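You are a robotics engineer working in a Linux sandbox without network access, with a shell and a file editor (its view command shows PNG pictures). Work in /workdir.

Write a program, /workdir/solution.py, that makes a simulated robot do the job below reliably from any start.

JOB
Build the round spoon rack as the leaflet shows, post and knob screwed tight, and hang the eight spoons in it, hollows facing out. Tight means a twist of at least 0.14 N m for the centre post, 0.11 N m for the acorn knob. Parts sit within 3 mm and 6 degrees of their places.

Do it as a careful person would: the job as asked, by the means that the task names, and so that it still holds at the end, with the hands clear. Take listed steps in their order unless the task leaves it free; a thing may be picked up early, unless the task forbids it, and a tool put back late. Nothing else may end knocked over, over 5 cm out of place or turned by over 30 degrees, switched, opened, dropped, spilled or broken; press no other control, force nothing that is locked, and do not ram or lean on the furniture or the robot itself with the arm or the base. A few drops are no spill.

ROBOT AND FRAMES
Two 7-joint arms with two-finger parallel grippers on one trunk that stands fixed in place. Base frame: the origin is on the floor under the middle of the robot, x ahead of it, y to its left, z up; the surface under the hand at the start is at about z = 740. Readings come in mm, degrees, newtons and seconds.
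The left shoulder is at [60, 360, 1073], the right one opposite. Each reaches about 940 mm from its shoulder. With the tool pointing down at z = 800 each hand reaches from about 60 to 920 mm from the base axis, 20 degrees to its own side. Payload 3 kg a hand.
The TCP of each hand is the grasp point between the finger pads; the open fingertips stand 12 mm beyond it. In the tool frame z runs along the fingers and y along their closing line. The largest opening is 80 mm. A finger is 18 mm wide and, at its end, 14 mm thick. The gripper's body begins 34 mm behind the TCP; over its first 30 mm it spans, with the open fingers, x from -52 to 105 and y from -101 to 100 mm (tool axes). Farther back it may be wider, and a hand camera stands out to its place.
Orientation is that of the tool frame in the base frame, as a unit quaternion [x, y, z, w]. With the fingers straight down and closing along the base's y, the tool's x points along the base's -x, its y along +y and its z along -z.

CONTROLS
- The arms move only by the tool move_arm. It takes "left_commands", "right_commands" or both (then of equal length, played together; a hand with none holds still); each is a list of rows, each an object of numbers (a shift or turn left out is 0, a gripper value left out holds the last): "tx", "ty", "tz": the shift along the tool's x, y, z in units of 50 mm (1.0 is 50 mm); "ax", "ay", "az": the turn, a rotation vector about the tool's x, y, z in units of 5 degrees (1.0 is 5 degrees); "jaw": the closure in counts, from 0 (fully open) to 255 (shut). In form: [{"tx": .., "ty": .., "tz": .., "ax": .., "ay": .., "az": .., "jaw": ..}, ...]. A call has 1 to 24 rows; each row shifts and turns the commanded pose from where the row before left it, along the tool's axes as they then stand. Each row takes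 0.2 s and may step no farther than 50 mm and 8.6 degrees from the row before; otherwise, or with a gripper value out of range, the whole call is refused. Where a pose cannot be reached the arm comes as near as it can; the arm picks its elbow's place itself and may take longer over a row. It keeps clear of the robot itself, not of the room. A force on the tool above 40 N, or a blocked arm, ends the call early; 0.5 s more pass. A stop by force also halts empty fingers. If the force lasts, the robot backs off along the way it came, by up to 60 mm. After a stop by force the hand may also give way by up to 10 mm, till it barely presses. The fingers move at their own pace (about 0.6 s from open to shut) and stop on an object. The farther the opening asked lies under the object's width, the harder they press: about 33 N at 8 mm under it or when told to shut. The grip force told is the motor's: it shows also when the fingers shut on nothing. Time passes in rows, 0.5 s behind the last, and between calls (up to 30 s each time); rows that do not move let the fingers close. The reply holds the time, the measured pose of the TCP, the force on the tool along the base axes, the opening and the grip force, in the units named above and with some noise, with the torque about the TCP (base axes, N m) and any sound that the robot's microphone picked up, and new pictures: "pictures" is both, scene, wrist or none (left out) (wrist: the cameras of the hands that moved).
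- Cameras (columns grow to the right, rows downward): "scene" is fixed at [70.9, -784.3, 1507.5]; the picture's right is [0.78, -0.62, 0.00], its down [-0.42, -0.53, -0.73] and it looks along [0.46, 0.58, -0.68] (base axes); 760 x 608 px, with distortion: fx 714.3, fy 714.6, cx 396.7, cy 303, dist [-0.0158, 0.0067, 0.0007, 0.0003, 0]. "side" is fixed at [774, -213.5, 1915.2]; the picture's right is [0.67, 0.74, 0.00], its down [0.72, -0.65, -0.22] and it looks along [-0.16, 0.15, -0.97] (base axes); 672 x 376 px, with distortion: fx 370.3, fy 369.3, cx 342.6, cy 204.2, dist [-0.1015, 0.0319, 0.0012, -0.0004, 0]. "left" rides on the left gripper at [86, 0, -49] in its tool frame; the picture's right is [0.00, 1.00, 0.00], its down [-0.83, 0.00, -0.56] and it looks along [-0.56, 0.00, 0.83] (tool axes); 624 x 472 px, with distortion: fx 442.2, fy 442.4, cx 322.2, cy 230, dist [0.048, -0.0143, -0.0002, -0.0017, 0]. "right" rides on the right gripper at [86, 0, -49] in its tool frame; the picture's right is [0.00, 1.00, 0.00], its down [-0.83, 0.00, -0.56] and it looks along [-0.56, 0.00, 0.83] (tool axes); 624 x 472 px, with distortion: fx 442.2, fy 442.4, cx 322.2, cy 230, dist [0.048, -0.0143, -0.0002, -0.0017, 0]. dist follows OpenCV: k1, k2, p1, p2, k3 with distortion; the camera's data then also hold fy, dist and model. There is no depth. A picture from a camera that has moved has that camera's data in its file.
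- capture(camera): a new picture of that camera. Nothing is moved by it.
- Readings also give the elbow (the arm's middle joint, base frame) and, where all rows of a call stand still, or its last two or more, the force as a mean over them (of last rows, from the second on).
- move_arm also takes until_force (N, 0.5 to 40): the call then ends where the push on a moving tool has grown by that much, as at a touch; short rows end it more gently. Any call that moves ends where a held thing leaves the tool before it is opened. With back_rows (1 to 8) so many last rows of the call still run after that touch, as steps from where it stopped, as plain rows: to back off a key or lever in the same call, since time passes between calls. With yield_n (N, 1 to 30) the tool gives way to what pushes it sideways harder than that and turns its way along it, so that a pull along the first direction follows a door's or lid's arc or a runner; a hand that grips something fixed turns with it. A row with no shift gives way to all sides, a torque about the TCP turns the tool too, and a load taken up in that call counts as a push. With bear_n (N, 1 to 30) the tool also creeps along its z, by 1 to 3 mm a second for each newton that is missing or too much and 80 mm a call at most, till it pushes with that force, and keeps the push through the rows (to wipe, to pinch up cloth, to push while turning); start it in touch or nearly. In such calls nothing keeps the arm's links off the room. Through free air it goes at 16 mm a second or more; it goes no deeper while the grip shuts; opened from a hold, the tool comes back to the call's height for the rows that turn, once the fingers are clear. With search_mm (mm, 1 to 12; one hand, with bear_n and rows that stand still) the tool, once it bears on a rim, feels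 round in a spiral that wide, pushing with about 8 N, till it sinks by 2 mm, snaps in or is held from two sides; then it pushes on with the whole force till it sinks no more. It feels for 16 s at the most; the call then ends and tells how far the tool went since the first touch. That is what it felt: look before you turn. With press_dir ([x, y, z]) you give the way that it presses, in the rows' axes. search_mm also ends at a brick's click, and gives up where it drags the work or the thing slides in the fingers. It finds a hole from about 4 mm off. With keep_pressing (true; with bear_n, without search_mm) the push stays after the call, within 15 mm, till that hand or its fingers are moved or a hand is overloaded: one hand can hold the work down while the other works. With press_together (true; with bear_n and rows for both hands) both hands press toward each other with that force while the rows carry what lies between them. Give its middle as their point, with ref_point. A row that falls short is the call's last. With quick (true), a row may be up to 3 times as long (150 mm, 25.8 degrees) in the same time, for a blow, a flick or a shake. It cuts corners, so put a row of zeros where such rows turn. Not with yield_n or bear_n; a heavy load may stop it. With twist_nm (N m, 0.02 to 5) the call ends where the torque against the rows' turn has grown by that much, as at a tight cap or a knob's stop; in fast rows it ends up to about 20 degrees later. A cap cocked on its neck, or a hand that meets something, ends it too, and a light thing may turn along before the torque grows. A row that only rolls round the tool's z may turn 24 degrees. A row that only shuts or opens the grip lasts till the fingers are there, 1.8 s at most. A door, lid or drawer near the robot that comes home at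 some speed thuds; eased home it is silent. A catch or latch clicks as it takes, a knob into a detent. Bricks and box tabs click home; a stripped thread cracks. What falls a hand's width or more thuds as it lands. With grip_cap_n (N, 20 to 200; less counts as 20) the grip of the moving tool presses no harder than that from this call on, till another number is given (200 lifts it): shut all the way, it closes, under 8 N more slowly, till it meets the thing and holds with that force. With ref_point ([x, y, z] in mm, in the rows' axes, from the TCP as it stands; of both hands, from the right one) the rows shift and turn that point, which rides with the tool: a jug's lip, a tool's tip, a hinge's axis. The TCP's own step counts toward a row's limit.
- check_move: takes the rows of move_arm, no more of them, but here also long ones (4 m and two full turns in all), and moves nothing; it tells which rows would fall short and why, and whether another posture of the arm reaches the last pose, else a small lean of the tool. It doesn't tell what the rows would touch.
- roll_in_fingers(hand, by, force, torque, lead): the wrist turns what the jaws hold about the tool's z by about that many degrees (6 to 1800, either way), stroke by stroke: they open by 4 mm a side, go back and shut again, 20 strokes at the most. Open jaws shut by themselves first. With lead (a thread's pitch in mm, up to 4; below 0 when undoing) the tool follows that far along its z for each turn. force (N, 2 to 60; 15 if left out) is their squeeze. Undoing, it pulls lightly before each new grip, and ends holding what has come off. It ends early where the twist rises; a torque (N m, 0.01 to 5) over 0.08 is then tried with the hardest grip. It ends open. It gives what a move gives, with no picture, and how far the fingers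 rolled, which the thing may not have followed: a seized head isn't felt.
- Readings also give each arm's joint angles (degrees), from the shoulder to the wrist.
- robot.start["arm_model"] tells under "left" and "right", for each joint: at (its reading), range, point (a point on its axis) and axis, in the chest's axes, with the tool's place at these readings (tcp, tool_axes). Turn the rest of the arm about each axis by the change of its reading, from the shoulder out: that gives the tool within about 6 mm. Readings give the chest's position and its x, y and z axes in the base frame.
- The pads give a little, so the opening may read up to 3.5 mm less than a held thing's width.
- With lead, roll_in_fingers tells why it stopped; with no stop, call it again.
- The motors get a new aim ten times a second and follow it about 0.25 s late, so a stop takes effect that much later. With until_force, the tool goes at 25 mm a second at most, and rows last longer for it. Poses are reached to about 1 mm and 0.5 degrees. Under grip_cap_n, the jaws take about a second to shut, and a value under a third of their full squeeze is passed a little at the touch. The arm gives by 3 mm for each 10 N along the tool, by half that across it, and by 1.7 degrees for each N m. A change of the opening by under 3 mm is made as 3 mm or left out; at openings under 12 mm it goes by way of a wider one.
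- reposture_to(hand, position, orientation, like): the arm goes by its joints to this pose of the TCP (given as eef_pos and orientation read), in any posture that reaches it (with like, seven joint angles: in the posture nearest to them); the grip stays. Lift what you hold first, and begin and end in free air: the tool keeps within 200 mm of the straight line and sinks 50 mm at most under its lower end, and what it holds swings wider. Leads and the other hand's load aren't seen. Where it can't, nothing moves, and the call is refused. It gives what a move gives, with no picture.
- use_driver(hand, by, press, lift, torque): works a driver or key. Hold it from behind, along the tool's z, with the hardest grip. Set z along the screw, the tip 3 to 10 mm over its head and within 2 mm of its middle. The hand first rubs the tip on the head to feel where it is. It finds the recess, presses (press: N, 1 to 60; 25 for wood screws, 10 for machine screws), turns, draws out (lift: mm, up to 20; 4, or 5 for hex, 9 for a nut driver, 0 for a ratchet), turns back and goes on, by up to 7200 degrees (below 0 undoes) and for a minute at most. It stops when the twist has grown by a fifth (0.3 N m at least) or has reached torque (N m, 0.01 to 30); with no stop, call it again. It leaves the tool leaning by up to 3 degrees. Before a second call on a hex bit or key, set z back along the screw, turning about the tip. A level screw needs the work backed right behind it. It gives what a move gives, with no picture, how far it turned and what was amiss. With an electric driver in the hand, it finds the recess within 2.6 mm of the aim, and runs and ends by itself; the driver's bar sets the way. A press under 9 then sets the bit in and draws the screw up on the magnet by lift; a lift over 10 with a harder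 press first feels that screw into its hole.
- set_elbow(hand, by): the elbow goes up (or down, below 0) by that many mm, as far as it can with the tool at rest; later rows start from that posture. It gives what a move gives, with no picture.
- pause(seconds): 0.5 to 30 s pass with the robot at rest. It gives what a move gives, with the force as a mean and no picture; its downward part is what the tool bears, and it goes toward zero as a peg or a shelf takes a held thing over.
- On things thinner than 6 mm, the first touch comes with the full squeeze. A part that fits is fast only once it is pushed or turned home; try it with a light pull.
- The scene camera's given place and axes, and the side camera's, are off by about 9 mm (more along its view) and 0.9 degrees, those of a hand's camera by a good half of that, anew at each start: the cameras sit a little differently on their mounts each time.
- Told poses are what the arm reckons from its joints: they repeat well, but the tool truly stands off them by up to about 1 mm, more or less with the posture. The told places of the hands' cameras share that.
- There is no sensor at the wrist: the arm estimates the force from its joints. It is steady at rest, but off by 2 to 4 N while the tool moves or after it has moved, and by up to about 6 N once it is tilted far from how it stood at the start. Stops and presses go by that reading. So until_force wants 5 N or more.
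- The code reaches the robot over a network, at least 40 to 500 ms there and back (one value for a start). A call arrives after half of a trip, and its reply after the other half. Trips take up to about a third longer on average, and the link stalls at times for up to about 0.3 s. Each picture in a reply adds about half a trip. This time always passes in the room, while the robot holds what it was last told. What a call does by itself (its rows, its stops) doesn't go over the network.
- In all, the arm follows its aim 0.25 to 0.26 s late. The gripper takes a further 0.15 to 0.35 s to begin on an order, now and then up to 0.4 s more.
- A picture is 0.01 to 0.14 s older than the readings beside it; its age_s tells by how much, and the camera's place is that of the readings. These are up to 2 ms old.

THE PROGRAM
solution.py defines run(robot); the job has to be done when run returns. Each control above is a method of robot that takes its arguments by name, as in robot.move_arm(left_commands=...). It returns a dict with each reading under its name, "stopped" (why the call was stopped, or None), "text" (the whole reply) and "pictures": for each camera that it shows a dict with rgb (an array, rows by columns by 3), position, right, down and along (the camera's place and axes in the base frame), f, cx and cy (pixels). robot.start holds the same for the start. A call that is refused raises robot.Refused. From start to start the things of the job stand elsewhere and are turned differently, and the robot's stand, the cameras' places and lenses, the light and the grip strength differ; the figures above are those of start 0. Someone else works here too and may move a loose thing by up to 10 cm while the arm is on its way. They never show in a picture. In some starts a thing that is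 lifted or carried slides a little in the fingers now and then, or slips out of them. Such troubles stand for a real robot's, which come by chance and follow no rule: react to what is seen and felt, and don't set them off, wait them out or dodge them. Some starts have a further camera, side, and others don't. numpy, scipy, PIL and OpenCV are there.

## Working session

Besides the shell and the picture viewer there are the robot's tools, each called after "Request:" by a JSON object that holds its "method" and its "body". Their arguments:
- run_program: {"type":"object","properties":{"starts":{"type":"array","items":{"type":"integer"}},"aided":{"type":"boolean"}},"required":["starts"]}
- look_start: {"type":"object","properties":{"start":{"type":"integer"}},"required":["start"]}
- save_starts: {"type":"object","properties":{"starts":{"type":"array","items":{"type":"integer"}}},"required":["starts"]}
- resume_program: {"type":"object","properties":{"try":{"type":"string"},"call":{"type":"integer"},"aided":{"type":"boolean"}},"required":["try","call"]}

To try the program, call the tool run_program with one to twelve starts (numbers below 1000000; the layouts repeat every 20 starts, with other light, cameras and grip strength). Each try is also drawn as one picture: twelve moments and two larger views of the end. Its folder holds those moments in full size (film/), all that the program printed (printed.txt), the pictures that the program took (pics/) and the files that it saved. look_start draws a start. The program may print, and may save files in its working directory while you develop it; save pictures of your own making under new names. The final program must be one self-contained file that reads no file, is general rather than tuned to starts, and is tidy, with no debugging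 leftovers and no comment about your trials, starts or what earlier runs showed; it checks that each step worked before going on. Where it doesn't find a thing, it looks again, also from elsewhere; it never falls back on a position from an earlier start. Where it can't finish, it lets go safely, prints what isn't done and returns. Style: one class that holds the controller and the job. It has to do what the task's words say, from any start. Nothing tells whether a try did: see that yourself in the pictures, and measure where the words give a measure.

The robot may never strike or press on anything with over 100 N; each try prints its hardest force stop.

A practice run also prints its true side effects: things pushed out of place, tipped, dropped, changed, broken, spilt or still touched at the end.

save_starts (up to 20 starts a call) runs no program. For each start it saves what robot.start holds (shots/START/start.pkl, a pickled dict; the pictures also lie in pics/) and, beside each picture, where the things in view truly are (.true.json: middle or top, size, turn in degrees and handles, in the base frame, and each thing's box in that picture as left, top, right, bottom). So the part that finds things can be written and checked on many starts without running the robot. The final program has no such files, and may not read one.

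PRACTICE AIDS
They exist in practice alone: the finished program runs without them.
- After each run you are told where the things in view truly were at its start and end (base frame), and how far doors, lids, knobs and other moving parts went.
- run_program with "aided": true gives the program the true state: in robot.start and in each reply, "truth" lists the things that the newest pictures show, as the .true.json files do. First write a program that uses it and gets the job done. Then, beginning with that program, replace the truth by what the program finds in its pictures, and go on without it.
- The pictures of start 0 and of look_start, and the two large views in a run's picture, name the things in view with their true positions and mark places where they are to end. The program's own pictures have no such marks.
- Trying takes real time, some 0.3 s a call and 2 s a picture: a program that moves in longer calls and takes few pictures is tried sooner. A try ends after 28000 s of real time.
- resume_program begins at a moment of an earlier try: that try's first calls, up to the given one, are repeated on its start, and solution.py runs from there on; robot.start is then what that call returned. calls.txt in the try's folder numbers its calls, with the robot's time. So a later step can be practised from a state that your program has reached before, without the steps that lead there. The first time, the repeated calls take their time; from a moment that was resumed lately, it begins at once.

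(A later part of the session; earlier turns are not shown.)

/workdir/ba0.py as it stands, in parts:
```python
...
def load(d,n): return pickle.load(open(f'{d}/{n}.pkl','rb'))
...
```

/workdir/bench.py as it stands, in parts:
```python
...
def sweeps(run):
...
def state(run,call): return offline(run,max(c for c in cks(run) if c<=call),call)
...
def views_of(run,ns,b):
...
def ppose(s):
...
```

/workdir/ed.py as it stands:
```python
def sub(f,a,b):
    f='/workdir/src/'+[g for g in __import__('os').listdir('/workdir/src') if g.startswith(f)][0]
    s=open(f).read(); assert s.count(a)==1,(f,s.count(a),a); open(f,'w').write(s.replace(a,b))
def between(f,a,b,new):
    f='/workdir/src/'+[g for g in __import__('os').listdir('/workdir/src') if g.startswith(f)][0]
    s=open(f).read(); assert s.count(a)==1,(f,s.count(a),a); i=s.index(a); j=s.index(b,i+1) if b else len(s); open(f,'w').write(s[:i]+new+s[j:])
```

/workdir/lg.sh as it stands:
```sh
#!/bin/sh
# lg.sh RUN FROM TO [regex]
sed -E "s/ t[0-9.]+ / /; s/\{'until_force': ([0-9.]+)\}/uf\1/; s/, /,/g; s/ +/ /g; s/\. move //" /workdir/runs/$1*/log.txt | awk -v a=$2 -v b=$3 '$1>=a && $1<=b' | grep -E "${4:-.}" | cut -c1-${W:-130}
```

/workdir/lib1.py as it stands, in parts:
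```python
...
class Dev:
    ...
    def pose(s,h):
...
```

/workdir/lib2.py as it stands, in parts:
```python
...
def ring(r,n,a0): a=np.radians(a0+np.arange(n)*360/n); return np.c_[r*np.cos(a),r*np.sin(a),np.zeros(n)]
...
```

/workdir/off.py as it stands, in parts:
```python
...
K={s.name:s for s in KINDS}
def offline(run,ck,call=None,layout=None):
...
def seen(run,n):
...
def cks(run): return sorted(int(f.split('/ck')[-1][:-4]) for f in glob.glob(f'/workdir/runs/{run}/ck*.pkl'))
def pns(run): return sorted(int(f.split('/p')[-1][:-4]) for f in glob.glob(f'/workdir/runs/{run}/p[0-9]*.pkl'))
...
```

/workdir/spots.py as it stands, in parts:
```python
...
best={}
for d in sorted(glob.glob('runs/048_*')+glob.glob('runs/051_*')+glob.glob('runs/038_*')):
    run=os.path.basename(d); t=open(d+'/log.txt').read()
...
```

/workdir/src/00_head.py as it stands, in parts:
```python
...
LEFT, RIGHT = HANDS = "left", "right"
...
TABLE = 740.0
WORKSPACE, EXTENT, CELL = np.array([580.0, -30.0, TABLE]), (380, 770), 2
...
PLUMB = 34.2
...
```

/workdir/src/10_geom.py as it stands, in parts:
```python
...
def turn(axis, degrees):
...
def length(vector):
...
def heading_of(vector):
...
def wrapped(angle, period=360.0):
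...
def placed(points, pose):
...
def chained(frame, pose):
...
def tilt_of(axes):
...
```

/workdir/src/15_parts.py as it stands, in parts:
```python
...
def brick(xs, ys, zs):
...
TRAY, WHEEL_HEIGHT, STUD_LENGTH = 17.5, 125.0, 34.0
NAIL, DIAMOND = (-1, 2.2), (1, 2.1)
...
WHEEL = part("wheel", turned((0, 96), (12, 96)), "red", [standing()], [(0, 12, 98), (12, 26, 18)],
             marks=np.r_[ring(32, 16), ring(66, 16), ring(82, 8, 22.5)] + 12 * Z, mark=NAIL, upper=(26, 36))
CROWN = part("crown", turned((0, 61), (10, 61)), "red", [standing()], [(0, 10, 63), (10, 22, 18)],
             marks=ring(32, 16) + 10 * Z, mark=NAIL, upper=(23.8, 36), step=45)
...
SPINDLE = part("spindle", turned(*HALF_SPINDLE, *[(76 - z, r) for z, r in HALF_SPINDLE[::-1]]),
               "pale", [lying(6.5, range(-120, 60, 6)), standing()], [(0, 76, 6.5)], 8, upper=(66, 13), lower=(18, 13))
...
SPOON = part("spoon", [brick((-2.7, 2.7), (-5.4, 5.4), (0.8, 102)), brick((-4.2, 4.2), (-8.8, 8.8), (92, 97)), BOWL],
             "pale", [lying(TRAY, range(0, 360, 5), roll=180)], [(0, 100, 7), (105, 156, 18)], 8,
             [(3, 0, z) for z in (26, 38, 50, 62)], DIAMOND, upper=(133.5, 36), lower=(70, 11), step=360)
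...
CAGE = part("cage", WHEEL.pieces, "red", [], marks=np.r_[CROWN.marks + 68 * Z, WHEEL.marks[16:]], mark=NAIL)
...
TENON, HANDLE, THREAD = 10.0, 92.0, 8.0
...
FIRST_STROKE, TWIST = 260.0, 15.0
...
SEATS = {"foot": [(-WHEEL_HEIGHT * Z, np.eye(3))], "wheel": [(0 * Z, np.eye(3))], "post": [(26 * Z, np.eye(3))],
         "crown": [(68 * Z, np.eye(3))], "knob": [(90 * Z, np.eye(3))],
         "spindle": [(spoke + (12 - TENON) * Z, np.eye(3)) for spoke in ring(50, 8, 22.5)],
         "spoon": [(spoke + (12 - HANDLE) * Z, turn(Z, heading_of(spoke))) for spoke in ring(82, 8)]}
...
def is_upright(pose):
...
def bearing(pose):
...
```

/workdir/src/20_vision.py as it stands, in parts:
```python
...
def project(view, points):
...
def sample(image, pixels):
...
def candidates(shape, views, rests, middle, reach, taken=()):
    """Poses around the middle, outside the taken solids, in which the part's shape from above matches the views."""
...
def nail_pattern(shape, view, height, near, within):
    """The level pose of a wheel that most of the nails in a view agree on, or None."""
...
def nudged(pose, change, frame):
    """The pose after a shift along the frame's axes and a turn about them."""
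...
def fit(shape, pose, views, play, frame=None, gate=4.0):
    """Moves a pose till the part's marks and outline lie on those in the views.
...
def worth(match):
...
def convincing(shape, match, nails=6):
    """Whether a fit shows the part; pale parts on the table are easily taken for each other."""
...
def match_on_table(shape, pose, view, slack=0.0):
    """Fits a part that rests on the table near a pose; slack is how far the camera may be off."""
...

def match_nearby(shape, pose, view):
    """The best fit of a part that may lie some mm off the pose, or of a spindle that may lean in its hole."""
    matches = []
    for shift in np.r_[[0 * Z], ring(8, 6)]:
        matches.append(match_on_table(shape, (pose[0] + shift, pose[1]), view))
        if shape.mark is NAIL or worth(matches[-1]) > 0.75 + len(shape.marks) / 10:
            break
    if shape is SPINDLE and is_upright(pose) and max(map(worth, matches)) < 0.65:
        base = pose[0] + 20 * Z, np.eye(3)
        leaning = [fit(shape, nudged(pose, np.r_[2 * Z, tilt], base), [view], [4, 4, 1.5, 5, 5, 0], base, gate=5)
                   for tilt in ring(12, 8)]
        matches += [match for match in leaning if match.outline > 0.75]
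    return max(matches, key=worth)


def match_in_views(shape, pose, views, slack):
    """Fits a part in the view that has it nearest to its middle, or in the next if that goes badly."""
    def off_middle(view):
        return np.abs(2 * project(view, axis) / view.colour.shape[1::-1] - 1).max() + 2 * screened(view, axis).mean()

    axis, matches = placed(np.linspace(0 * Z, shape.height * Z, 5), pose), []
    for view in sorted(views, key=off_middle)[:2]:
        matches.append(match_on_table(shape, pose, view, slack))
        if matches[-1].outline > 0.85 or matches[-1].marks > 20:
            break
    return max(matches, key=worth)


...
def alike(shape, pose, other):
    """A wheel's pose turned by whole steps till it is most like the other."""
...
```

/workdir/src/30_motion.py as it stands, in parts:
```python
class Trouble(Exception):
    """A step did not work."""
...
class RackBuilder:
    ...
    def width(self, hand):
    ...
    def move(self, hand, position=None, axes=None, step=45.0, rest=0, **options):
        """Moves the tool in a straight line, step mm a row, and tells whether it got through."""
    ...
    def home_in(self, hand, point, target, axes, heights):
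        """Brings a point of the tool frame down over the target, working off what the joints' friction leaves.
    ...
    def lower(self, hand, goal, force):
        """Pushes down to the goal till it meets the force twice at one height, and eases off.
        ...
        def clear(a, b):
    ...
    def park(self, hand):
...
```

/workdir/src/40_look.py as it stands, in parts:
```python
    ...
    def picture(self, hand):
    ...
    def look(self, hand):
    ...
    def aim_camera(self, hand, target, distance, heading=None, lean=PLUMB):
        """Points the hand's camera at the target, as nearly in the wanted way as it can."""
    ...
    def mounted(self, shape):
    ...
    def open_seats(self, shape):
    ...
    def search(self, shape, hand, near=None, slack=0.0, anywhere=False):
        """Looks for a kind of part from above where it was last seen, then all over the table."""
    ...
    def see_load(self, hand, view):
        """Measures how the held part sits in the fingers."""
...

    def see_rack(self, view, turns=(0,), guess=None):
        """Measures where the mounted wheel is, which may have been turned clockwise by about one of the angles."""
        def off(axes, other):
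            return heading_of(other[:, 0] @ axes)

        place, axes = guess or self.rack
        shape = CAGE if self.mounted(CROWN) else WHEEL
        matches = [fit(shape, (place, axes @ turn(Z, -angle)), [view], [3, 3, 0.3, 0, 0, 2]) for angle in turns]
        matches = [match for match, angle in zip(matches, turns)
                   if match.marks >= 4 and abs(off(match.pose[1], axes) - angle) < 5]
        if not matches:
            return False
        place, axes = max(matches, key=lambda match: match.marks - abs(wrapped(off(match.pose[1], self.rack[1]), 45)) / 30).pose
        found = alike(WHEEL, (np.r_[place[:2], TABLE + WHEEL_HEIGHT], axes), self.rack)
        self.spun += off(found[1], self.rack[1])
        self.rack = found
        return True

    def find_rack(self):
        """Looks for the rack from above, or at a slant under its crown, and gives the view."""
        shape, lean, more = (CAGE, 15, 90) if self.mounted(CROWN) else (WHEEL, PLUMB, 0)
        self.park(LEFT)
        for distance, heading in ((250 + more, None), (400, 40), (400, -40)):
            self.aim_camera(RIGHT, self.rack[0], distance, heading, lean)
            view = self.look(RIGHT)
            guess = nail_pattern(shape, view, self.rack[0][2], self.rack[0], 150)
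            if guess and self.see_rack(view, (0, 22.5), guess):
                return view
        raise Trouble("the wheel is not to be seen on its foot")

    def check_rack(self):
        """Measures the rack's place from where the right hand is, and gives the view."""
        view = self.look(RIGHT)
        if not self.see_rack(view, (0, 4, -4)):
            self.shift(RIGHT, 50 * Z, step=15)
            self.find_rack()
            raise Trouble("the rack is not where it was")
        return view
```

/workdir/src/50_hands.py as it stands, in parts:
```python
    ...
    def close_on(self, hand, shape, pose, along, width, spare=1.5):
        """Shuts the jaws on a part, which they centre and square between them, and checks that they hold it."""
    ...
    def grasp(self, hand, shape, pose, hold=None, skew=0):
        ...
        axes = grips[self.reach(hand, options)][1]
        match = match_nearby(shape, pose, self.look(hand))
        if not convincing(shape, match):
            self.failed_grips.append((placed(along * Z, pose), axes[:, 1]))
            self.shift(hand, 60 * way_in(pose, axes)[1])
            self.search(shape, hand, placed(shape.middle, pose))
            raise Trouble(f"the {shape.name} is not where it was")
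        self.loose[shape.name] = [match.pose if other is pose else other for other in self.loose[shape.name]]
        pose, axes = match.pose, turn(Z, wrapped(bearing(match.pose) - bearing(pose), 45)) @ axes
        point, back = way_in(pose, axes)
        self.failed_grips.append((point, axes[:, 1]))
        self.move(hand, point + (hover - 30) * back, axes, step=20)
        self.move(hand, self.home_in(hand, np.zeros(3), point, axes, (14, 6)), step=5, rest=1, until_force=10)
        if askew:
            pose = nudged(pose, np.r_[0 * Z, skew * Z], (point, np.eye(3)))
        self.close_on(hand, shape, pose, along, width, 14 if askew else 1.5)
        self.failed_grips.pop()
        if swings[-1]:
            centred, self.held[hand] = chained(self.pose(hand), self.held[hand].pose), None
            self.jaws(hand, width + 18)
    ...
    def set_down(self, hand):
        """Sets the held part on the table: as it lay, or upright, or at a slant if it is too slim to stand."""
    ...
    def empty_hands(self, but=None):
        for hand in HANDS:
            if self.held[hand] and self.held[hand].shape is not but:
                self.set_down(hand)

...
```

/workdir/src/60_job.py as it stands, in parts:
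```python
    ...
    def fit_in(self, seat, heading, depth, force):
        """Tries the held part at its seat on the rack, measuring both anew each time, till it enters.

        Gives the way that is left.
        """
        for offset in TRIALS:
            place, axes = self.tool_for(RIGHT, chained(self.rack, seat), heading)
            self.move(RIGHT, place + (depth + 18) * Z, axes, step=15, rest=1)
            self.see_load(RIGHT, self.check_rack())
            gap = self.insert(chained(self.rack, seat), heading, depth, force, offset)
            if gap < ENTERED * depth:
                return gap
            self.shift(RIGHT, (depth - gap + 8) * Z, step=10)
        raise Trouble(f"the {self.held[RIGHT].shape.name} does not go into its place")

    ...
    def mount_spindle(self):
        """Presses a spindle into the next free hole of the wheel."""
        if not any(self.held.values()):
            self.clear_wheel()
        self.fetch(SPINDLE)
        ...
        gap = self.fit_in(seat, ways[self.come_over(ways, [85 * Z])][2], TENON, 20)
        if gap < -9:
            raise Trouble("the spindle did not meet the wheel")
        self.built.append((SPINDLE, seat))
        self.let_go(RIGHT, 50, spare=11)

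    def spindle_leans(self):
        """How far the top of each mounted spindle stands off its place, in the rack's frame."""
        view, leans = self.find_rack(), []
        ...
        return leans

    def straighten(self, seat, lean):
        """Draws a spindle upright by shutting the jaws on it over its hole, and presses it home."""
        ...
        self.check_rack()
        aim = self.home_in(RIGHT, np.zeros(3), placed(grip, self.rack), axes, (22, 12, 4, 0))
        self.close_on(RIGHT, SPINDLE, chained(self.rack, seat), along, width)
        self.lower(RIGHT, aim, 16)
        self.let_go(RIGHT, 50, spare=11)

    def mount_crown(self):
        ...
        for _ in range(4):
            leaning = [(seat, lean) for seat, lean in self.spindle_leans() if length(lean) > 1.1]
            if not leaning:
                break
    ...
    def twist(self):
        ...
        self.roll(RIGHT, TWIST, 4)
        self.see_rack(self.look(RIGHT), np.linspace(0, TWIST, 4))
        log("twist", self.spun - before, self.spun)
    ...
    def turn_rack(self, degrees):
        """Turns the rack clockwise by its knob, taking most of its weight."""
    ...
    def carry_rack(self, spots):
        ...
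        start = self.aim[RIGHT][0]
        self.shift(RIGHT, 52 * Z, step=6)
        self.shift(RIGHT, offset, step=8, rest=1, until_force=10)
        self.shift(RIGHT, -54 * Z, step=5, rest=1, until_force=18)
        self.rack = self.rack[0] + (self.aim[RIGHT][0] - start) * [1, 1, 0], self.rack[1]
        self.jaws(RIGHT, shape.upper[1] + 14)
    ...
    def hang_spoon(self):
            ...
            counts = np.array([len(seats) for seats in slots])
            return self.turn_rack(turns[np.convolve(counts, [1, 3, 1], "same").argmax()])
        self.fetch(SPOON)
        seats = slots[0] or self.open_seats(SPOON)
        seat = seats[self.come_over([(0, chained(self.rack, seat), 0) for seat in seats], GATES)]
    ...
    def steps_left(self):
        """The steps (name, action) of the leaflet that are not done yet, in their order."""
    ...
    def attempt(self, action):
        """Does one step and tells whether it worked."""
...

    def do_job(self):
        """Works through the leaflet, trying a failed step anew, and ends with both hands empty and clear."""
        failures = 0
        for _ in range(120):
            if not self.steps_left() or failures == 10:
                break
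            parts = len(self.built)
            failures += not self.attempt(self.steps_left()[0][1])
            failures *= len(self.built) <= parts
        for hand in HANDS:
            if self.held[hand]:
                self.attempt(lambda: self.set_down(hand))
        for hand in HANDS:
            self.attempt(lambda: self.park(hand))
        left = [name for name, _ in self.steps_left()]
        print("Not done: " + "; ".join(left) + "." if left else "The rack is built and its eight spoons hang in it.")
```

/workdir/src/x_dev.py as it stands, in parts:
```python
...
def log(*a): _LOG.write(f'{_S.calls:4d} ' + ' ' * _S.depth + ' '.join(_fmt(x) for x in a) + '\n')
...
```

View /workdir/v/a.png

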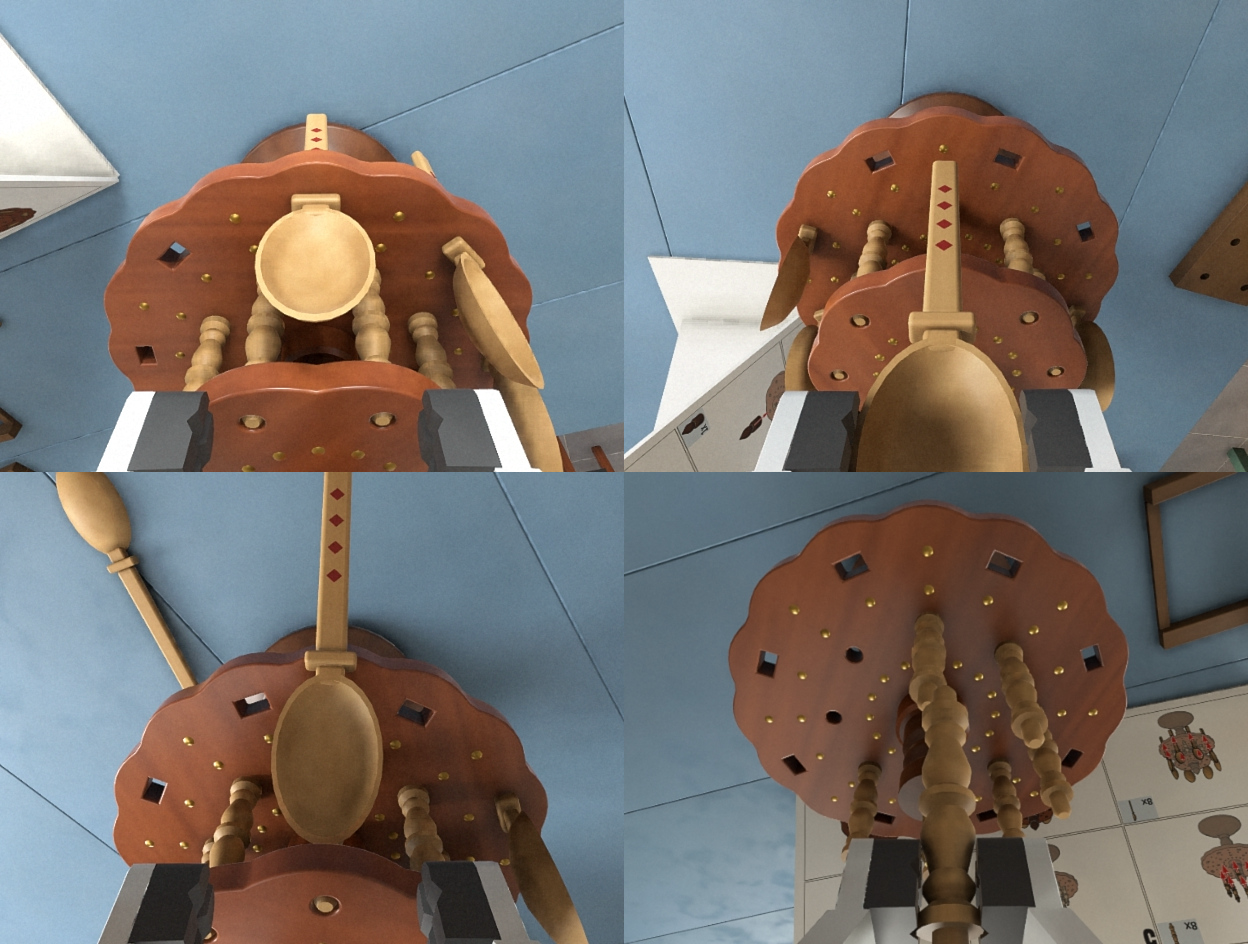

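```bash
cd /workdir && cat > t2.py <<'E'
exec(open('bench.py').read())
run='051_start143'; b=state(run,1321); print(b.rack[0],heading_of(b.rack[1][:,0]),b.spun)
ims=[]
for n in [n for n in pns(run) if 1300<n<1336]:
    v=seen(run,n)
    ms=[fit(CAGE,(b.rack[0],b.rack[1]@turn(Z,-a)),[v],[3,3,.3,0,0,2]) for a in np.arange(-10,35,3.75)]
    print(n,[(round(float(heading_of(b.rack[1][:,0]@m.pose[1])),1),int(m.marks)) for m in ms])
    ims.append(cv2.resize(v.picture['rgb'],None,fx=.75,fy=.75))
cv2.imwrite('v/a.png',np.vstack([np.hstack(ims[:3]),np.hstack(ims[3:6])])[...,::-1])
run='051_start132'
for c in cks(run):
    b=offline(run,c)
    if b.rack and c>480: print(c,b.rack[0],round(heading_of(b.rack[1][:,0]),1),len(b.built))
E
python3 t2.py
```

```text
[ 747.5  -304.24  865.  ] 157.73468071168787 225.27543869513067
1313 [(-10.7, 1), (-0.0, 13), (-0.0, 13), (-0.0, 13), (-0.0, 13), (-0.0, 13), (12.7, 2), (22.5, 10), (22.5, 10), (22.5, 10), (22.5, 10), (30.4, 1)]
1321 [(-10.0, 0), (-6.3, 0), (-0.1, 11), (-0.1, 11), (-0.1, 11), (8.8, 0), (12.5, 0), (16.2, 0), (22.5, 8), (22.5, 8), (22.5, 8), (31.2, 0)]
1325 [(-0.3, 19), (-0.3, 19), (-0.3, 19), (-0.3, 19), (-0.3, 19), (-0.3, 19), (22.1, 17), (22.1, 17), (22.1, 17), (22.1, 17), (22.1, 17), (22.1, 17)]
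1330 [(-1.3, 14), (-1.3, 14), (-1.3, 14), (-1.3, 14), (-1.3, 14), (9.4, 2), (21.2, 16), (21.2, 16), (21.2, 16), (21.2, 16), (21.2, 15), (31.9, 2)]
1332 [(-8.8, 16), (-8.8, 16), (-8.8, 16), (1.3, 0), (13.7, 14), (13.7, 14), (13.7, 14), (13.7, 14), (13.7, 14), (24.5, 2), (36.2, 16), (36.2, 16)]
1334 [(-16.6, 14), (-5.6, 2), (5.9, 16), (5.9, 16), (5.9, 16), (5.9, 16), (5.9, 16), (17.6, 1), (28.4, 14), (28.4, 14), (28.4, 14), (28.4, 14)]
502 [621.83  42.19 865.  ] -85.7 7
531 [621.61  42.4  865.  ] -85.1 8
552 [621.61  42.4  865.  ] -85.1 8
588 [621.61  42.4  865.  ] -85.1 8
640 [621.66  42.94 865.  ] -83.6 8
687 [621.84  42.85 865.  ] -83.6 8
747 [621.67  43.08 865.  ] -83.6 8
810 [621.97  42.92 865.  ] -83.6 8
846 [621.97  42.92 865.  ] -83.6 8
884 [621.53  43.06 865.  ] -83.6 8
923 [621.72  42.83 865.  ] -83.6 8
982 [621.94  42.66 865.  ] -83.7 8
989 [621.94  42.66 865.  ] -83.7 8
```

View /workdir/v/a.png

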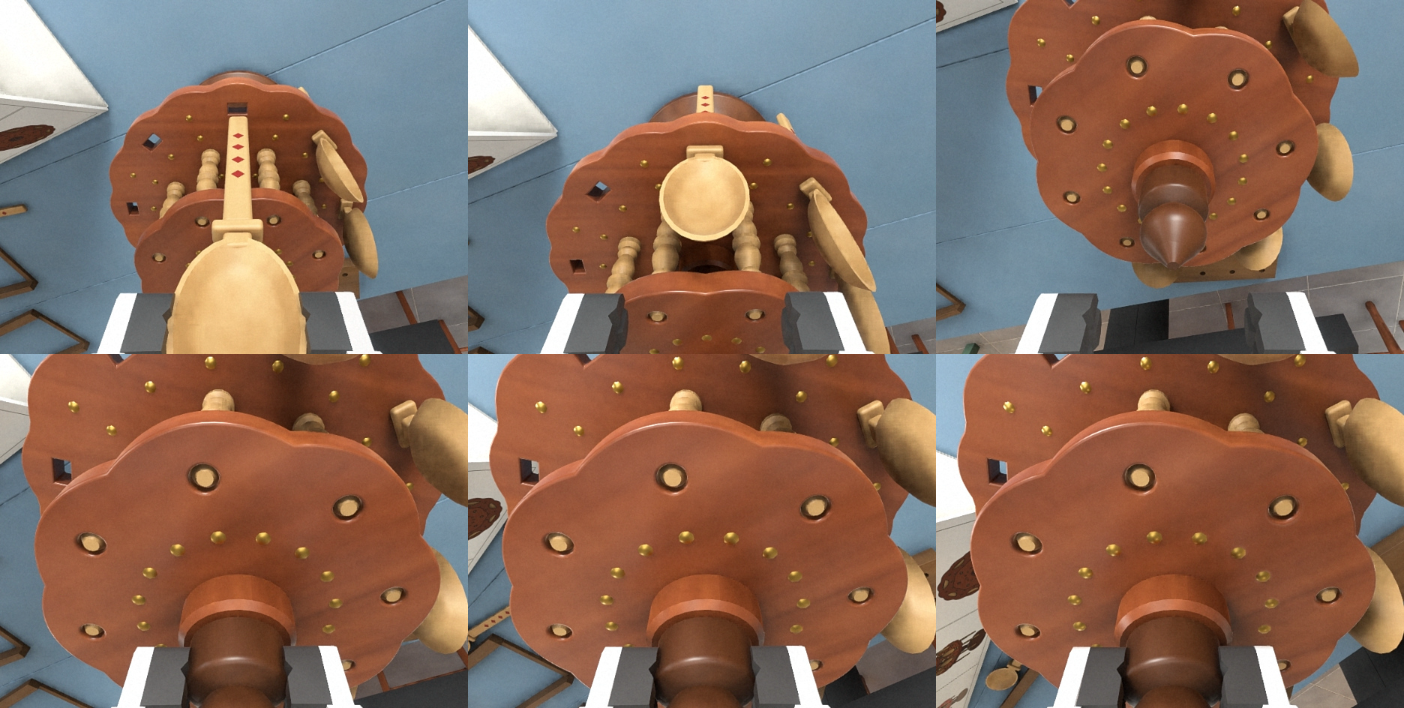

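```bash
cd /workdir && cat > t2.py <<'E'
exec(open('bench.py').read())
import sys
def match_in_hole(pose,view):
    pivot = placed(TENON / 2 * Z, pose), np.eye(3)
    out=[]
    for rise,tilts in ((0,np.r_[[0*Z],ring(3.5,6)]),(6,np.r_[ring(5,4),ring(12,8)])):
        out.append(max((fit(SPINDLE, nudged(pose, np.r_[rise*Z, tilt], pivot), [view], [0.1, 0.1, 0.5+rise/4, 3, 3, 0], pivot) for tilt in tilts), key=worth))
    return out
for run in sorted(os.path.basename(d) for d in glob.glob('runs/051_*'))[int(sys.argv[1])::2]:
    L=open(f'runs/{run}/log.txt').read().split('\n')
    ns=[int(l.split()[0]) for l in L if '< find_rack' in l]; k=0
    for n in ns:
        b=offline(run,min([c for c in cks(run) if c>=n] or [cks(run)[-1]])); b0=state(run,n-1)
        if not b0.mounted(SPINDLE) or b0.mounted(CROWN) or (len(b0.mounted(SPINDLE))==8): continue
        k+=1
        if k>4 and run!='051_start132': continue
        v=seen(run,n); b0.rack=b.rack; g=nail_pattern(WHEEL,v,865,b.rack[0],250)
        if not g or not b0.see_rack(v,(0,22.5),g): continue
        s=''
        for seat in SEATS['spindle']:
            m=match_in_hole(chained(b0.rack,seat),v); full=all(length(seat[0]-o[0])>1 for o in b0.open_seats(SPINDLE))
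            s+=f" {'#' if full else '.'}{m[0].outline*100:2.0f}/{m[1].outline*100:2.0f}"
            if not full and m[1].outline>0.6: s+=f'(z{m[1].pose[0][2]:.0f} t{tilt_of(m[1].pose[1]):.0f})'
        print(run[-3:],n,s,flush=True)
E
(python3 t2.py 0 & python3 t2.py 1; wait) | sort
```

```text
132 353  #92/92 #95/95 . 7/19 . 9/21 . 8/20 . 9/20 . 8/20 . 9/20
132 389  #80/85 #89/89 #88/94 . 8/22 . 7/21 . 8/21 . 9/20 . 7/21
132 590  #90/91 #96/96 #91/95 #95/96 #94/97 .11/20 . 8/23 . 9/22
132 668  #91/91 #93/94 #88/93 #90/91 #89/96 .96/96(z869 t3) . 8/22 . 8/23
132 715  #86/88 #92/94 #91/93 #92/92 #90/96 .97/97(z870 t3) . 8/22 .10/22
132 775  #87/89 #94/93 #89/94 #92/96 #86/92 .97/97(z870 t3) . 8/23 . 9/21
132 848  #92/94 #93/92 #89/91 #94/94 #88/93 .95/94(z870 t3) . 9/21 . 8/23
132 886  #87/86 #94/94 #91/94 #91/93 #91/94 .97/97(z869 t3) . 9/21 . 9/23
132 950  #85/85 #94/94 #91/95 #92/93 #86/89 .97/96(z869 t3) . 8/22 . 9/20
134 409  #92/91 #92/94 . 8/22 . 8/20 . 8/19 .11/20 . 9/19 . 7/22
134 438  #88/88 #94/93 #94/95 . 7/21 . 7/19 . 7/19 . 8/21 . 8/19
134 470  #93/93 #94/96 #93/93 #95/97 . 8/21 . 7/19 . 9/21 . 8/25
134 501  #92/93 #87/90 #92/91 #88/94 #91/97 . 9/21 . 9/19 . 8/25
135 382  #18/31 .10/25 . 9/22 . 8/24 .10/21 . 9/19 . 8/21 . 8/20
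135 398  #27/37 . 8/22 . 7/23 . 8/25 .10/17 . 8/17 . 9/20 . 7/21
140 720  #88/89 #91/91 #89/90 #97/97 #96/97 #95/95 #91/91 .16/29
142 583  #91/90 #84/85 #90/90 #84/87 #94/93 #90/92 #94/94 . 8/22
142 617  #91/91 #78/77 #65/75 #69/93 #33/97 #74/95 #73/95 . 9/24
142 645  #90/88 #75/75 #65/75 #71/87 #31/97 #79/97 #74/95 . 7/23
142 673  #90/89 #83/83 #57/72 #78/96 #35/97 #74/91 #72/94 . 8/23
143 553  #76/77 #83/86 #84/85 #80/89 #84/93 #83/92 #95/94 .14/18
143 566  #94/95 #97/97 #92/92 #97/97 #97/97 #93/96 #91/94 . 8/22
143 593  #90/90 #89/90 #92/92 #87/91 #94/95 #95/96 #90/93 . 8/22
143 621  #94/96 #96/95 #91/92 #92/95 #97/97 #95/96 #92/95 . 8/23
145 1003  #36/37 #81/83 #76/77 #88/94 #96/96 #93/93 . 9/16 .10/19
145 529  #94/94 #85/84 #92/94 . 7/18 . 8/19 .37/38 . 8/22 . 8/19
145 572  #93/93 #91/92 #95/96 . 8/19 .19/26 . 8/20 . 7/22 . 8/20
145 616  #93/93 #88/88 #93/95 . 9/24 .22/31 . 8/21 . 7/22 . 8/20
```

```bash
cd /workdir && cat > t.py <<'E'
import re,glob,collections
import numpy as np
n=0; runs=0
for f in sorted(glob.glob('runs/0[345]*/log.txt')):
    L=open(f).read().split('\n'); last={}; runs+=1; way={'l':0,'r':0}; pos={}
    for i,l in enumerate(L):
        m=re.search(r'\. \w+ ([lr]) (\[.*?\]).* t([\d.]+) ',l)
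        if m:
            t=float(m[3]); p=np.array(eval(m[2])); way[m[1]]+=np.linalg.norm(p-pos.get(m[1],p)); pos[m[1]]=p
        m=re.search(r'> close_on (\w+) (\w+)',l)
        if m: last[m[1]]=(t,m[2],pos[m[1][0]]); way[m[1][0]]=0; n+=1
        if 'left the tool' in l:
            h=re.search(r'\((\w+) hand\)',l)[1]
            nxt=[x.split()[2] for x in L[i+1:i+8] if re.match(r'\s*\d+\s+! ',x)][:2]
            if h in last: print(f.split('/')[1],l.split()[0],h,last[h][1],'dt',round(t-last[h][0],1),'way',round(way[h[0]]),'rise',round(pos[h[0]][2]-last[h][2][2]),nxt)
print(n,runs)
E
python3 t.py
```

```text
035_start24 60 right post dt 4.0 way 65 rise 65 ['grasp', 'bring_near']
036_start50 449 right spindle dt 6.3 way 214 rise 146 ['come_over', 'mount_spindle']
036_start50 831 right spoon dt 11.1 way 5 rise 1 ['come_over', 'hang_spoon']
038_start56 284 right spindle dt 7.1 way 336 rise 175 ['come_over', 'mount_spindle']
038_start57 85 left post dt 3.4 way 31 rise 30 ['grasp', 'pick']
038_start69 378 right spindle dt 5.0 way 183 rise 136 ['come_over', 'mount_spindle']
047_start44 654 right crown dt 3.3 way 30 rise 30 ['grasp', 'pick']
047_start44 695 right crown dt 6.6 way 203 rise 126 ['come_over', 'mount_crown']
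047_start45 205 right post dt 3.4 way 30 rise 29 ['grasp', 'pick']
048_start122 86 left post dt 3.6 way 32 rise 31 []
048_start122 437 right spindle dt 5.3 way 181 rise 144 ['come_over', 'mount_spindle']
048_start123 122 right wheel dt 3.9 way 66 rise 66 ['grasp', 'pick']
048_start123 566 right crown dt 2.9 way 30 rise 30 ['grasp', 'pick']
048_start123 676 right crown dt 4.3 way 65 rise 65 ['come_over', 'mount_crown']
048_start123 1068 right spoon dt 11.8 way 55 rise 17 ['come_over', 'hang_spoon']
048_start138 586 right crown dt 3.8 way 30 rise 30 ['grasp', 'pick']
051_start132 401 right spindle dt 6.7 way 224 rise 143 ['come_over', 'mount_spindle']
051_start135 1075 right spoon dt 12.2 way 56 rise 22 ['come_over', 'hang_spoon']
051_start137 1160 right spoon dt 2.8 way 0 rise 0 ['come_over', 'hang_spoon']
051_start137 1254 right spoon dt 2.7 way 1 rise 0 ['come_over', 'hang_spoon']
051_start137 1371 right spoon dt 17.8 way 466 rise 51 ['fit_in', 'hang_spoon']
051_start142 264 right spindle dt 7.0 way 274 rise 192 ['come_over', 'mount_spindle']
051_start143 122 right wheel dt 4.0 way 31 rise 30 []
051_start143 680 right spindle dt 291.2 way 8157 rise 229 []
051_start143 1253 right spoon dt 11.3 way 128 rise 35 ['come_over', 'hang_spoon']
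051_start143 2158 right spoon dt 889.8 way 5399 rise 51 ['fit_in', 'hang_spoon']
1983 76
```

```bash
cd /workdir && W=130 ./lg.sh 051_start136 0 9999 'DROP|! mount|> grasp right wheel' | head -20; cat > t2.py <<'E'
exec(open('bench.py').read())
run='051_start136'; ns=sweeps(run)[-1]; b=offline(run,cks(run)[-1]); vs=views_of(run,ns,b)
for t in pickle.load(open(f'runs/{run}/truth{ns[4]}.pkl','rb')):
    if 'wheel' in t['name'] or 'foot' in t['name']: print({k:v for k,v in t.items() if k!='box'})
print(b.loose['foot'],b.loose['wheel'],[c[0] for c in candidates(WHEEL,vs,WHEEL.rests[0],WORKSPACE,EXTENT)])
ims=[cv2.resize(v.picture['rgb'],None,fx=.75,fy=.75) for v in vs[2:]]
cv2.imwrite('v/a.png',np.vstack([np.hstack(ims[:3]),np.hstack(ims[3:6])])[...,::-1])
E
python3 t2.py
```

```text
 152 > grasp right wheel ([553.2,-367.5,740.0],<x37.2 z[0.0,0.0,57.3]>)
 166 DROP wheel right travel (623.80,-221.00,989.00)
 166 ! mount_wheel Trouble the wheel slipped out of the right hand
 191 > grasp right wheel ([618.5,-254.3,740.0],<x31.0 z[0.0,0.0,57.3]>)
 198 ! mount_wheel Trouble the wheel is not where it was
 202 > grasp right wheel ([616.6,-252.0,740.0],<x31.3 z[0.0,0.0,57.3]>)
 209 ! mount_wheel Trouble the wheel is not where it was
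 213 > grasp right wheel ([616.8,-252.2,740.0],<x31.2 z[0.0,0.0,57.3]>)
 220 ! mount_wheel Trouble the wheel is not where it was
 224 > grasp right wheel ([617.0,-252.3,740.0],<x31.2 z[0.0,0.0,57.3]>)
 231 ! mount_wheel Trouble the wheel is not where it was
 235 > grasp right wheel ([617.2,-252.2,740.0],<x31.1 z[0.0,0.0,57.3]>)
 242 ! mount_wheel Trouble the wheel is not where it was
 246 > grasp right wheel ([617.2,-252.2,740.0],<x31.1 z[0.0,0.0,57.3]>)
 253 ! mount_wheel Trouble the wheel is not where it was
 257 > grasp right wheel ([616.8,-252.2,740.0],<x31.2 z[0.0,0.0,57.3]>)
 261 > grasp right wheel ([616.8,-252.2,740.0],<x31.2 z[0.0,0.0,57.3]>) (26,36) 0
 263 > grasp right wheel ([616.8,-252.2,740.0],<x31.2 z[0.0,0.0,57.3]>) (26,36) 0
 264 > grasp right wheel ([616.8,-252.2,740.0],<x31.2 z[0.0,0.0,57.3]>)
 265 ! mount_wheel OutOfReach no hand can get at the wheel
{'name': 'spoon rack foot', 'centre': [558.0, -118.0, 819.0], 'size': [130.0, 130.0, 159.0], 'yaw': 158.0, 'tilt': 0, 'foot_top_z': [740.0, 899.0]}
{'name': 'large spoon wheel', 'centre': [617.0, -252.0, 763.0], 'size': [196.0, 196.0, 26.0], 'yaw': -105.0, 'tilt': 6, 'foot_top_z': [736.0, 790.0]}
{'name': 'small crown wheel', 'centre': [385.0, -637.0, 751.0], 'size': [126.0, 126.0, 22.0], 'yaw': -14.0, 'tilt': 0, 'foot_top_z': [740.0, 762.0]}
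[(array([ 557.63, -117.81,  740.  ]), array([[1., 0., 0.],
       [0., 1., 0.],
       [0., 0., 1.]]))] [(array([ 616.83, -252.22,  740.  ]), array([[ 0.86, -0.52,  0.  ],
       [ 0.52,  0.86,  0.  ],
       [ 0.  ,  0.  ,  1.  ]]))] [array([ 620., -254.,  740.])]
```

View /workdir/v/a.png

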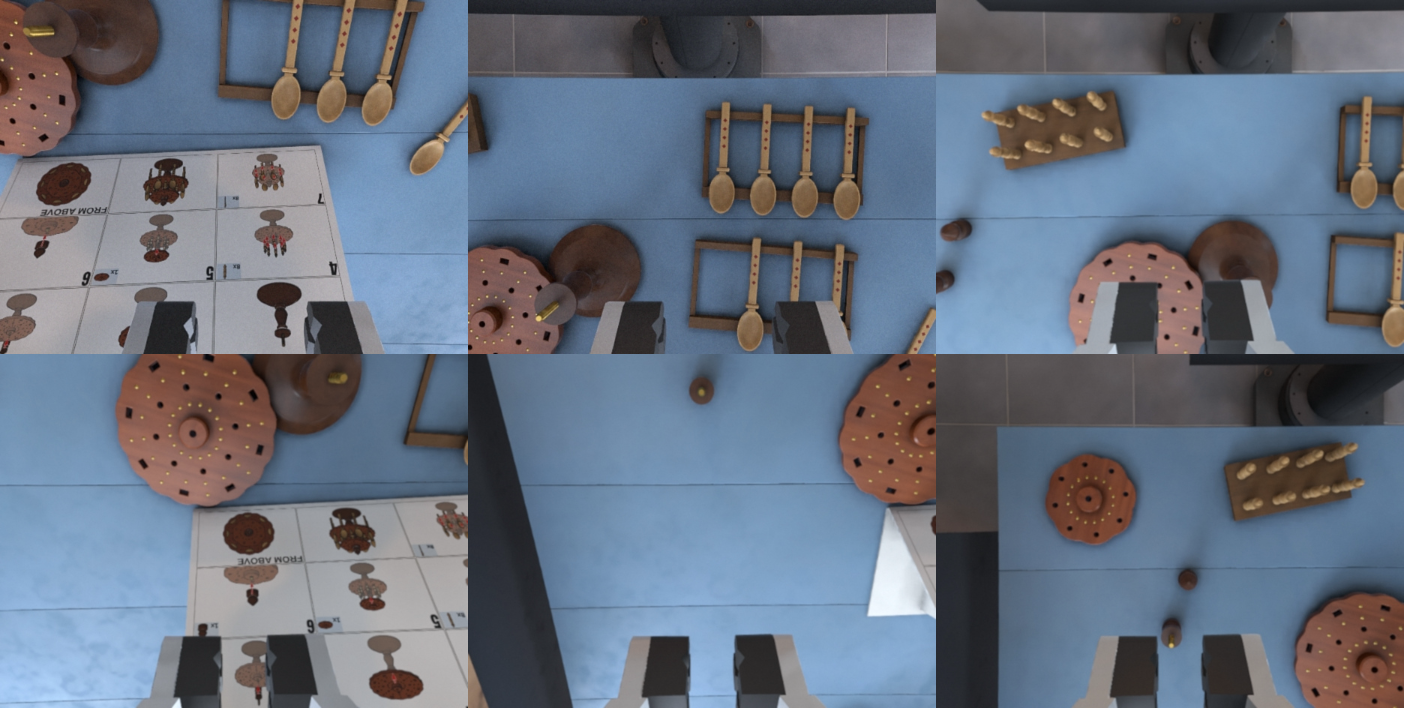

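```bash
cd /workdir && cat > t.py <<'E'
exec(open('ed.py').read())
between('20','def match_nearby(','def match_in_views(','''def match_tilted(shape, pose, view, pivot, nudges, play):
    """The best fit of an upright part from guesses (rise, tilt about a place on its axis)."""
    frame = placed(pivot * Z, pose), np.eye(3)
    return max((fit(shape, nudged(pose, np.r_[rise * Z, tilt], frame), [view], play, frame, gate=5)
                for rise, tilt in nudges), key=worth)


def match_nearby(shape, pose, view):
    """The best fit of a part that may be some mm off the pose.

    A spindle may also lean in its hole, and a wheel lie with its rim on something.
    """
    matches = []
    for shift in np.r_[[0 * Z], ring(8, 6)]:
        matches.append(match_on_table(shape, (pose[0] + shift, pose[1]), view))
        if shape.mark is NAIL or worth(matches[-1]) > 0.75 + len(shape.marks) / 10:
            break
    best = tilted = max(matches, key=worth)
    if shape is SPINDLE and is_upright(pose) and best.outline < 0.65:
        tilted = match_tilted(shape, pose, view, 20, product([2], ring(12, 8)), [4, 4, 1.5, 5, 5, 0])
    elif shape.mark is NAIL and best.marks < len(shape.marks) / 3 + 8:
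        nudges = [(rise, tilt) for rise in (6, 14) for tilt in ring(np.degrees(rise / shape.radius), 8)]
        tilted = match_tilted(shape, pose, view, 12, nudges, [4, 4, 5, 3, 3, 3])
    return tilted if worth(tilted) > max(worth(best) + 0.25, 0.75) else best


''')
sub('50','''        pose, axes = match.pose, turn(Z, wrapped(bearing(match.pose) - bearing(pose), 45)) @ axes
''','''        pose, axes = match.pose, turn(Z, wrapped(bearing(match.pose) - bearing(pose), 45)) @ axes
        if shape.mark is NAIL:
            axes = turn(np.cross(Z, pose[1][:, 2]), np.degrees(1)) @ axes
''')
between('40','    def see_rack(','    def check_rack(','''    def see_rack(self, view, turns=(0,), guess=None):
        """Measures where the mounted wheel is, which may have been turned clockwise by about one of the angles.

        Only the outer nails tell a turn from one that is half a step greater.
        """
        def off(axes, other):
            return heading_of(other[:, 0] @ axes)

        def turned_by(pose, angle):
            return fit(shape, (pose[0], pose[1] @ turn(Z, -angle)), [view], [3, 3, 0.3, 0, 0, 2])

        shape, start = CAGE if self.mounted(CROWN) else WHEEL, guess or self.rack
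        matches = [match for angle in turns for match in [turned_by(start, angle)]
                   if match.marks >= 4 and abs(off(match.pose[1], start[1]) - angle) < 5]
        if not matches:
            return False
        expected = self.rack[0], self.rack[1] @ turn(Z, 0 if guess else -np.mean(turns))
        best = max(matches, key=lambda match: match.marks - abs(wrapped(off(match.pose[1], expected[1]), 45)) / 30)
        other = turned_by(best.pose, 22.5)
        place, axes = other.pose if other.marks > best.marks + 1 else best.pose
        found = alike(WHEEL, (np.r_[place[:2], TABLE + WHEEL_HEIGHT], axes), expected)
        self.spun += off(found[1], self.rack[1])
        self.rack = found
        return True

    def find_rack(self):
        """Looks for the rack from above, or at a slant under its crown, and gives the view."""
        shape, lean, more = (CAGE, 15, 90) if self.mounted(CROWN) else (WHEEL, PLUMB, 0)
        self.park(LEFT)
        for distance, heading in ((250 + more, None), (400, 40), (400, -40)):
            self.aim_camera(RIGHT, self.rack[0], distance, heading, lean)
            view, place = self.look(RIGHT), self.rack[0]
            guess = nail_pattern(shape, view, place[2], place, 300)
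            if guess and self.see_rack(view, (0, 22.5), guess):
                return view if length(self.rack[0] - place) < 25 else self.find_rack()
        raise Trouble("the wheel is not to be seen on its foot")

    def note_seats(self, shape, seats):
        self.stale |= len(seats) < len(self.mounted(shape))
        self.built = [entry for entry in self.built if entry[0] is not shape] + [(shape, seat) for seat in seats]

    def count_spindles(self):
        """Notes which holes of the wheel hold a spindle; gives their seats and how far each top is off its place."""
        view, leans = self.find_rack(), []
        for seat in SEATS["spindle"]:
            for rise, tilts in ((0, np.r_[[0 * Z], ring(3.5, 6)]), (6, np.r_[ring(5, 4), ring(12, 8)])):
                match = match_tilted(SPINDLE, chained(self.rack, seat), view, TENON / 2, product([rise], tilts),
                                     [0.1, 0.1, 0.5 + rise / 4, 3, 3, 0])
                log("spindle", match.outline, match.pose[1][:, 2] * 71)
                if convincing(SPINDLE, match):
                    leans.append((seat, (SPINDLE.height - TENON / 2) * match.pose[1][:, 2] @ self.rack[1] * [1, 1, 0]))
                    break
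        self.note_seats(SPINDLE, [seat for seat, _ in leans])
        return leans

    def count_spoons(self):
        """Notes which slots of the wheel hold a spoon."""
        self.find_rack()
        self.aim_camera(RIGHT, self.rack[0], 360)
        view = self.look(RIGHT)
        bowls = [placed(brick((-1,), (-6, 0, 6), (110, 120, 130)), chained(self.rack, seat)) for seat in SEATS["spoon"]]
        pale = sample(view.shades["pale"], project(view, np.array(bowls))).mean(1)
        log("spoons", *pale)
        self.note_seats(SPOON, [seat for seat, share in zip(SEATS["spoon"], pale) if share > 0.5])

    def review(self):
        """Looks where the rack is and what it holds: it may have been nudged, or a part have dropped into place."""
        if "knob" in self.tight:
            self.count_spoons()
        elif self.mounted(CROWN):
            self.find_rack()
        else:
            self.count_spindles()

''')
between('60','    def spindle_leans(','    def straighten(','')
sub('60','self.spindle_leans() if length(lean) > 1.1]\n','''self.count_spindles() if length(lean) > 1.1]
            if self.open_seats(SPINDLE):
                raise Trouble("a spindle is missing from the wheel")
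''')
sub('60','''        aim = self.home_in(RIGHT, np.zeros(3), placed(grip, self.rack), axes, (22, 12, 4, 0))
        self.close_on(RIGHT, SPINDLE, chained(self.rack, seat), along, width)
        self.lower(RIGHT, aim, 16)''','''        aside = self.rack[1] @ lean * max(0, 0.9 - 3 / length(lean))
        aim = self.home_in(RIGHT, np.zeros(3), placed(grip, self.rack) + aside, axes, (22, 12, 4, 0)) - aside
        self.close_on(RIGHT, SPINDLE, chained(self.rack, seat), along, width)
        if aside.any():
            self.move(RIGHT, aim + 2 * Z, step=3)
        self.lower(RIGHT, aim - 5 * aside.any() * Z, 16)''')
sub('60','''            self.move(RIGHT, place + (depth + 18) * Z, axes, step=15, rest=1)
''','''            if not self.move(RIGHT, place + (depth + 18) * Z, axes, step=15, rest=1, until_force=14):
                self.shift(RIGHT, 30 * Z, step=15)
                break
''')
sub('60','''        if gap < -9:
            raise Trouble("the spindle did not meet the wheel")
''','''        if gap < -9:
            raise Trouble("the spindle did not meet the wheel")
        if gap > 1.5 and not convincing(SPINDLE, self.see_load(RIGHT, self.look(RIGHT))):
            self.shift(RIGHT, 80 * Z, step=10)
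            self.set_down(RIGHT)
            raise Trouble("the spindle has turned in the fingers")
''')
sub('60','np.linspace(0, TWIST, 4))','np.arange(-5, TWIST + 6, 5))')
sub('60','''        self.shift(RIGHT, 52 * Z, step=6)
        self.shift(RIGHT, offset, step=8, rest=1, until_force=10)
        self.shift(RIGHT, -54 * Z, step=5, rest=1, until_force=18)
        self.rack =''','''        if self.shift(RIGHT, 52 * Z, step=6):
            self.shift(RIGHT, offset, step=8, rest=1, until_force=10)
        if self.width(RIGHT) > shape.upper[1] - 8:
            self.move(RIGHT, np.r_[self.aim[RIGHT][0][:2], start[2] - 1], step=4, rest=1)
        self.rack =''')
sub('60','''            return self.turn_rack(turns[np.convolve(counts, [1, 3, 1], "same").argmax()])
''','''            self.turn_rack(turns[np.convolve(counts, [1, 3, 1], "same").argmax()])
            return self.count_spoons()
''')
between('60','    def do_job(','''        for hand in HANDS:
            if self.held[hand]:
                self.attempt''','''    def do_job(self):
        """Works through the leaflet, trying a failed step anew, and ends with both hands empty and clear."""
        failures = most = 0
        for _ in range(120):
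            if not self.steps_left() or failures == 12:
                break
            if not self.attempt(self.steps_left()[0][1]):
                failures += 1
                if failures % 3 == 0:
                    self.attempt(self.empty_hands)
                if self.rack and not self.held[RIGHT]:
                    self.attempt(self.review)
            if len(self.built) > most:
                failures, most = 0, len(self.built)
''')
E
python3 t.py; cat > t2.py <<'E'
exec(open('bench.py').read())
run='051_start136'; b=offline(run,cks(run)[-1]); pose=b.loose['wheel'][0]
L=open(f'runs/{run}/log.txt').read().split('\n')
for i,l in enumerate(L):
    if '> grasp right wheel' in l:
        n=min([p for p in pns(run) if p>int(l.split()[0])] or [0])
        if n: t0=time.time(); m=match_nearby(WHEEL,ppose(l.replace(', ',',')),seen(run,n)); print(n,m.marks,m.pose[0],round(tilt_of(m.pose[1]),1),round(time.time()-t0,1))
for run in sorted(os.path.basename(d) for d in glob.glob('runs/048_*')):
  for l in open(f'runs/{run}/log.txt'):
    m=re.search('> grasp right (wheel|crown)',l)
    if m:
        n=min(p for p in pns(run) if p>int(l.split()[0])); sh=K[m[1]]; m=match_nearby(sh,ppose(l),seen(run,n)); print(sh.name,m.marks,round(tilt_of(m.pose[1]),1),end='; ')
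E
python3 t2.py
```

```text
156 29 [ 554.47 -364.38  740.  ] 0.0 0.3
195 24 [ 616.24 -250.11  749.78] 5.8 2.5
206 25 [ 616.21 -249.98  750.01] 5.8 2.5
217 23 [ 616.32 -250.23  750.13] 5.6 2.5
228 22 [ 616.11 -250.35  750.06] 5.6 2.5
239 22 [ 615.84 -250.47  750.17] 5.8 2.5
250 21 [ 616.05 -250.44  749.99] 5.8 2.4
268 30 [ 618.53 -250.15  749.35] 5.9 0.9
268 30 [ 618.53 -250.15  749.35] 5.9 0.9
268 30 [ 618.53 -250.15  749.35] 5.9 0.9
268 30 [ 618.53 -250.15  749.35] 5.9 0.9
281 30 [ 618.35 -250.01  749.85] 6.0 0.9
281 30 [ 618.35 -250.01  749.85] 6.0 0.9
281 30 [ 618.35 -250.01  749.85] 6.0 0.9
281 30 [ 618.35 -250.01  749.85] 6.0 0.9
wheel 30 0.0; crown 16 0.0; wheel 30 0.0; crown 16 0.0; wheel 30 0.0; wheel 23 0.0; crown 16 0.0; crown 16 0.0; crown 16 0.0; wheel 28 0.3; crown 16 0.0; wheel 30 0.0; crown 16 0.0; wheel 26 0.0; crown 13 0.0; wheel 30 0.0; crown 16 0.0; wheel 28 0.0; crown 16 0.0; wheel 31 0.0; wheel 31 0.0; crown 16 0.0; wheel 25 0.0; crown 13 0.0; crown 13 0.0; 
```

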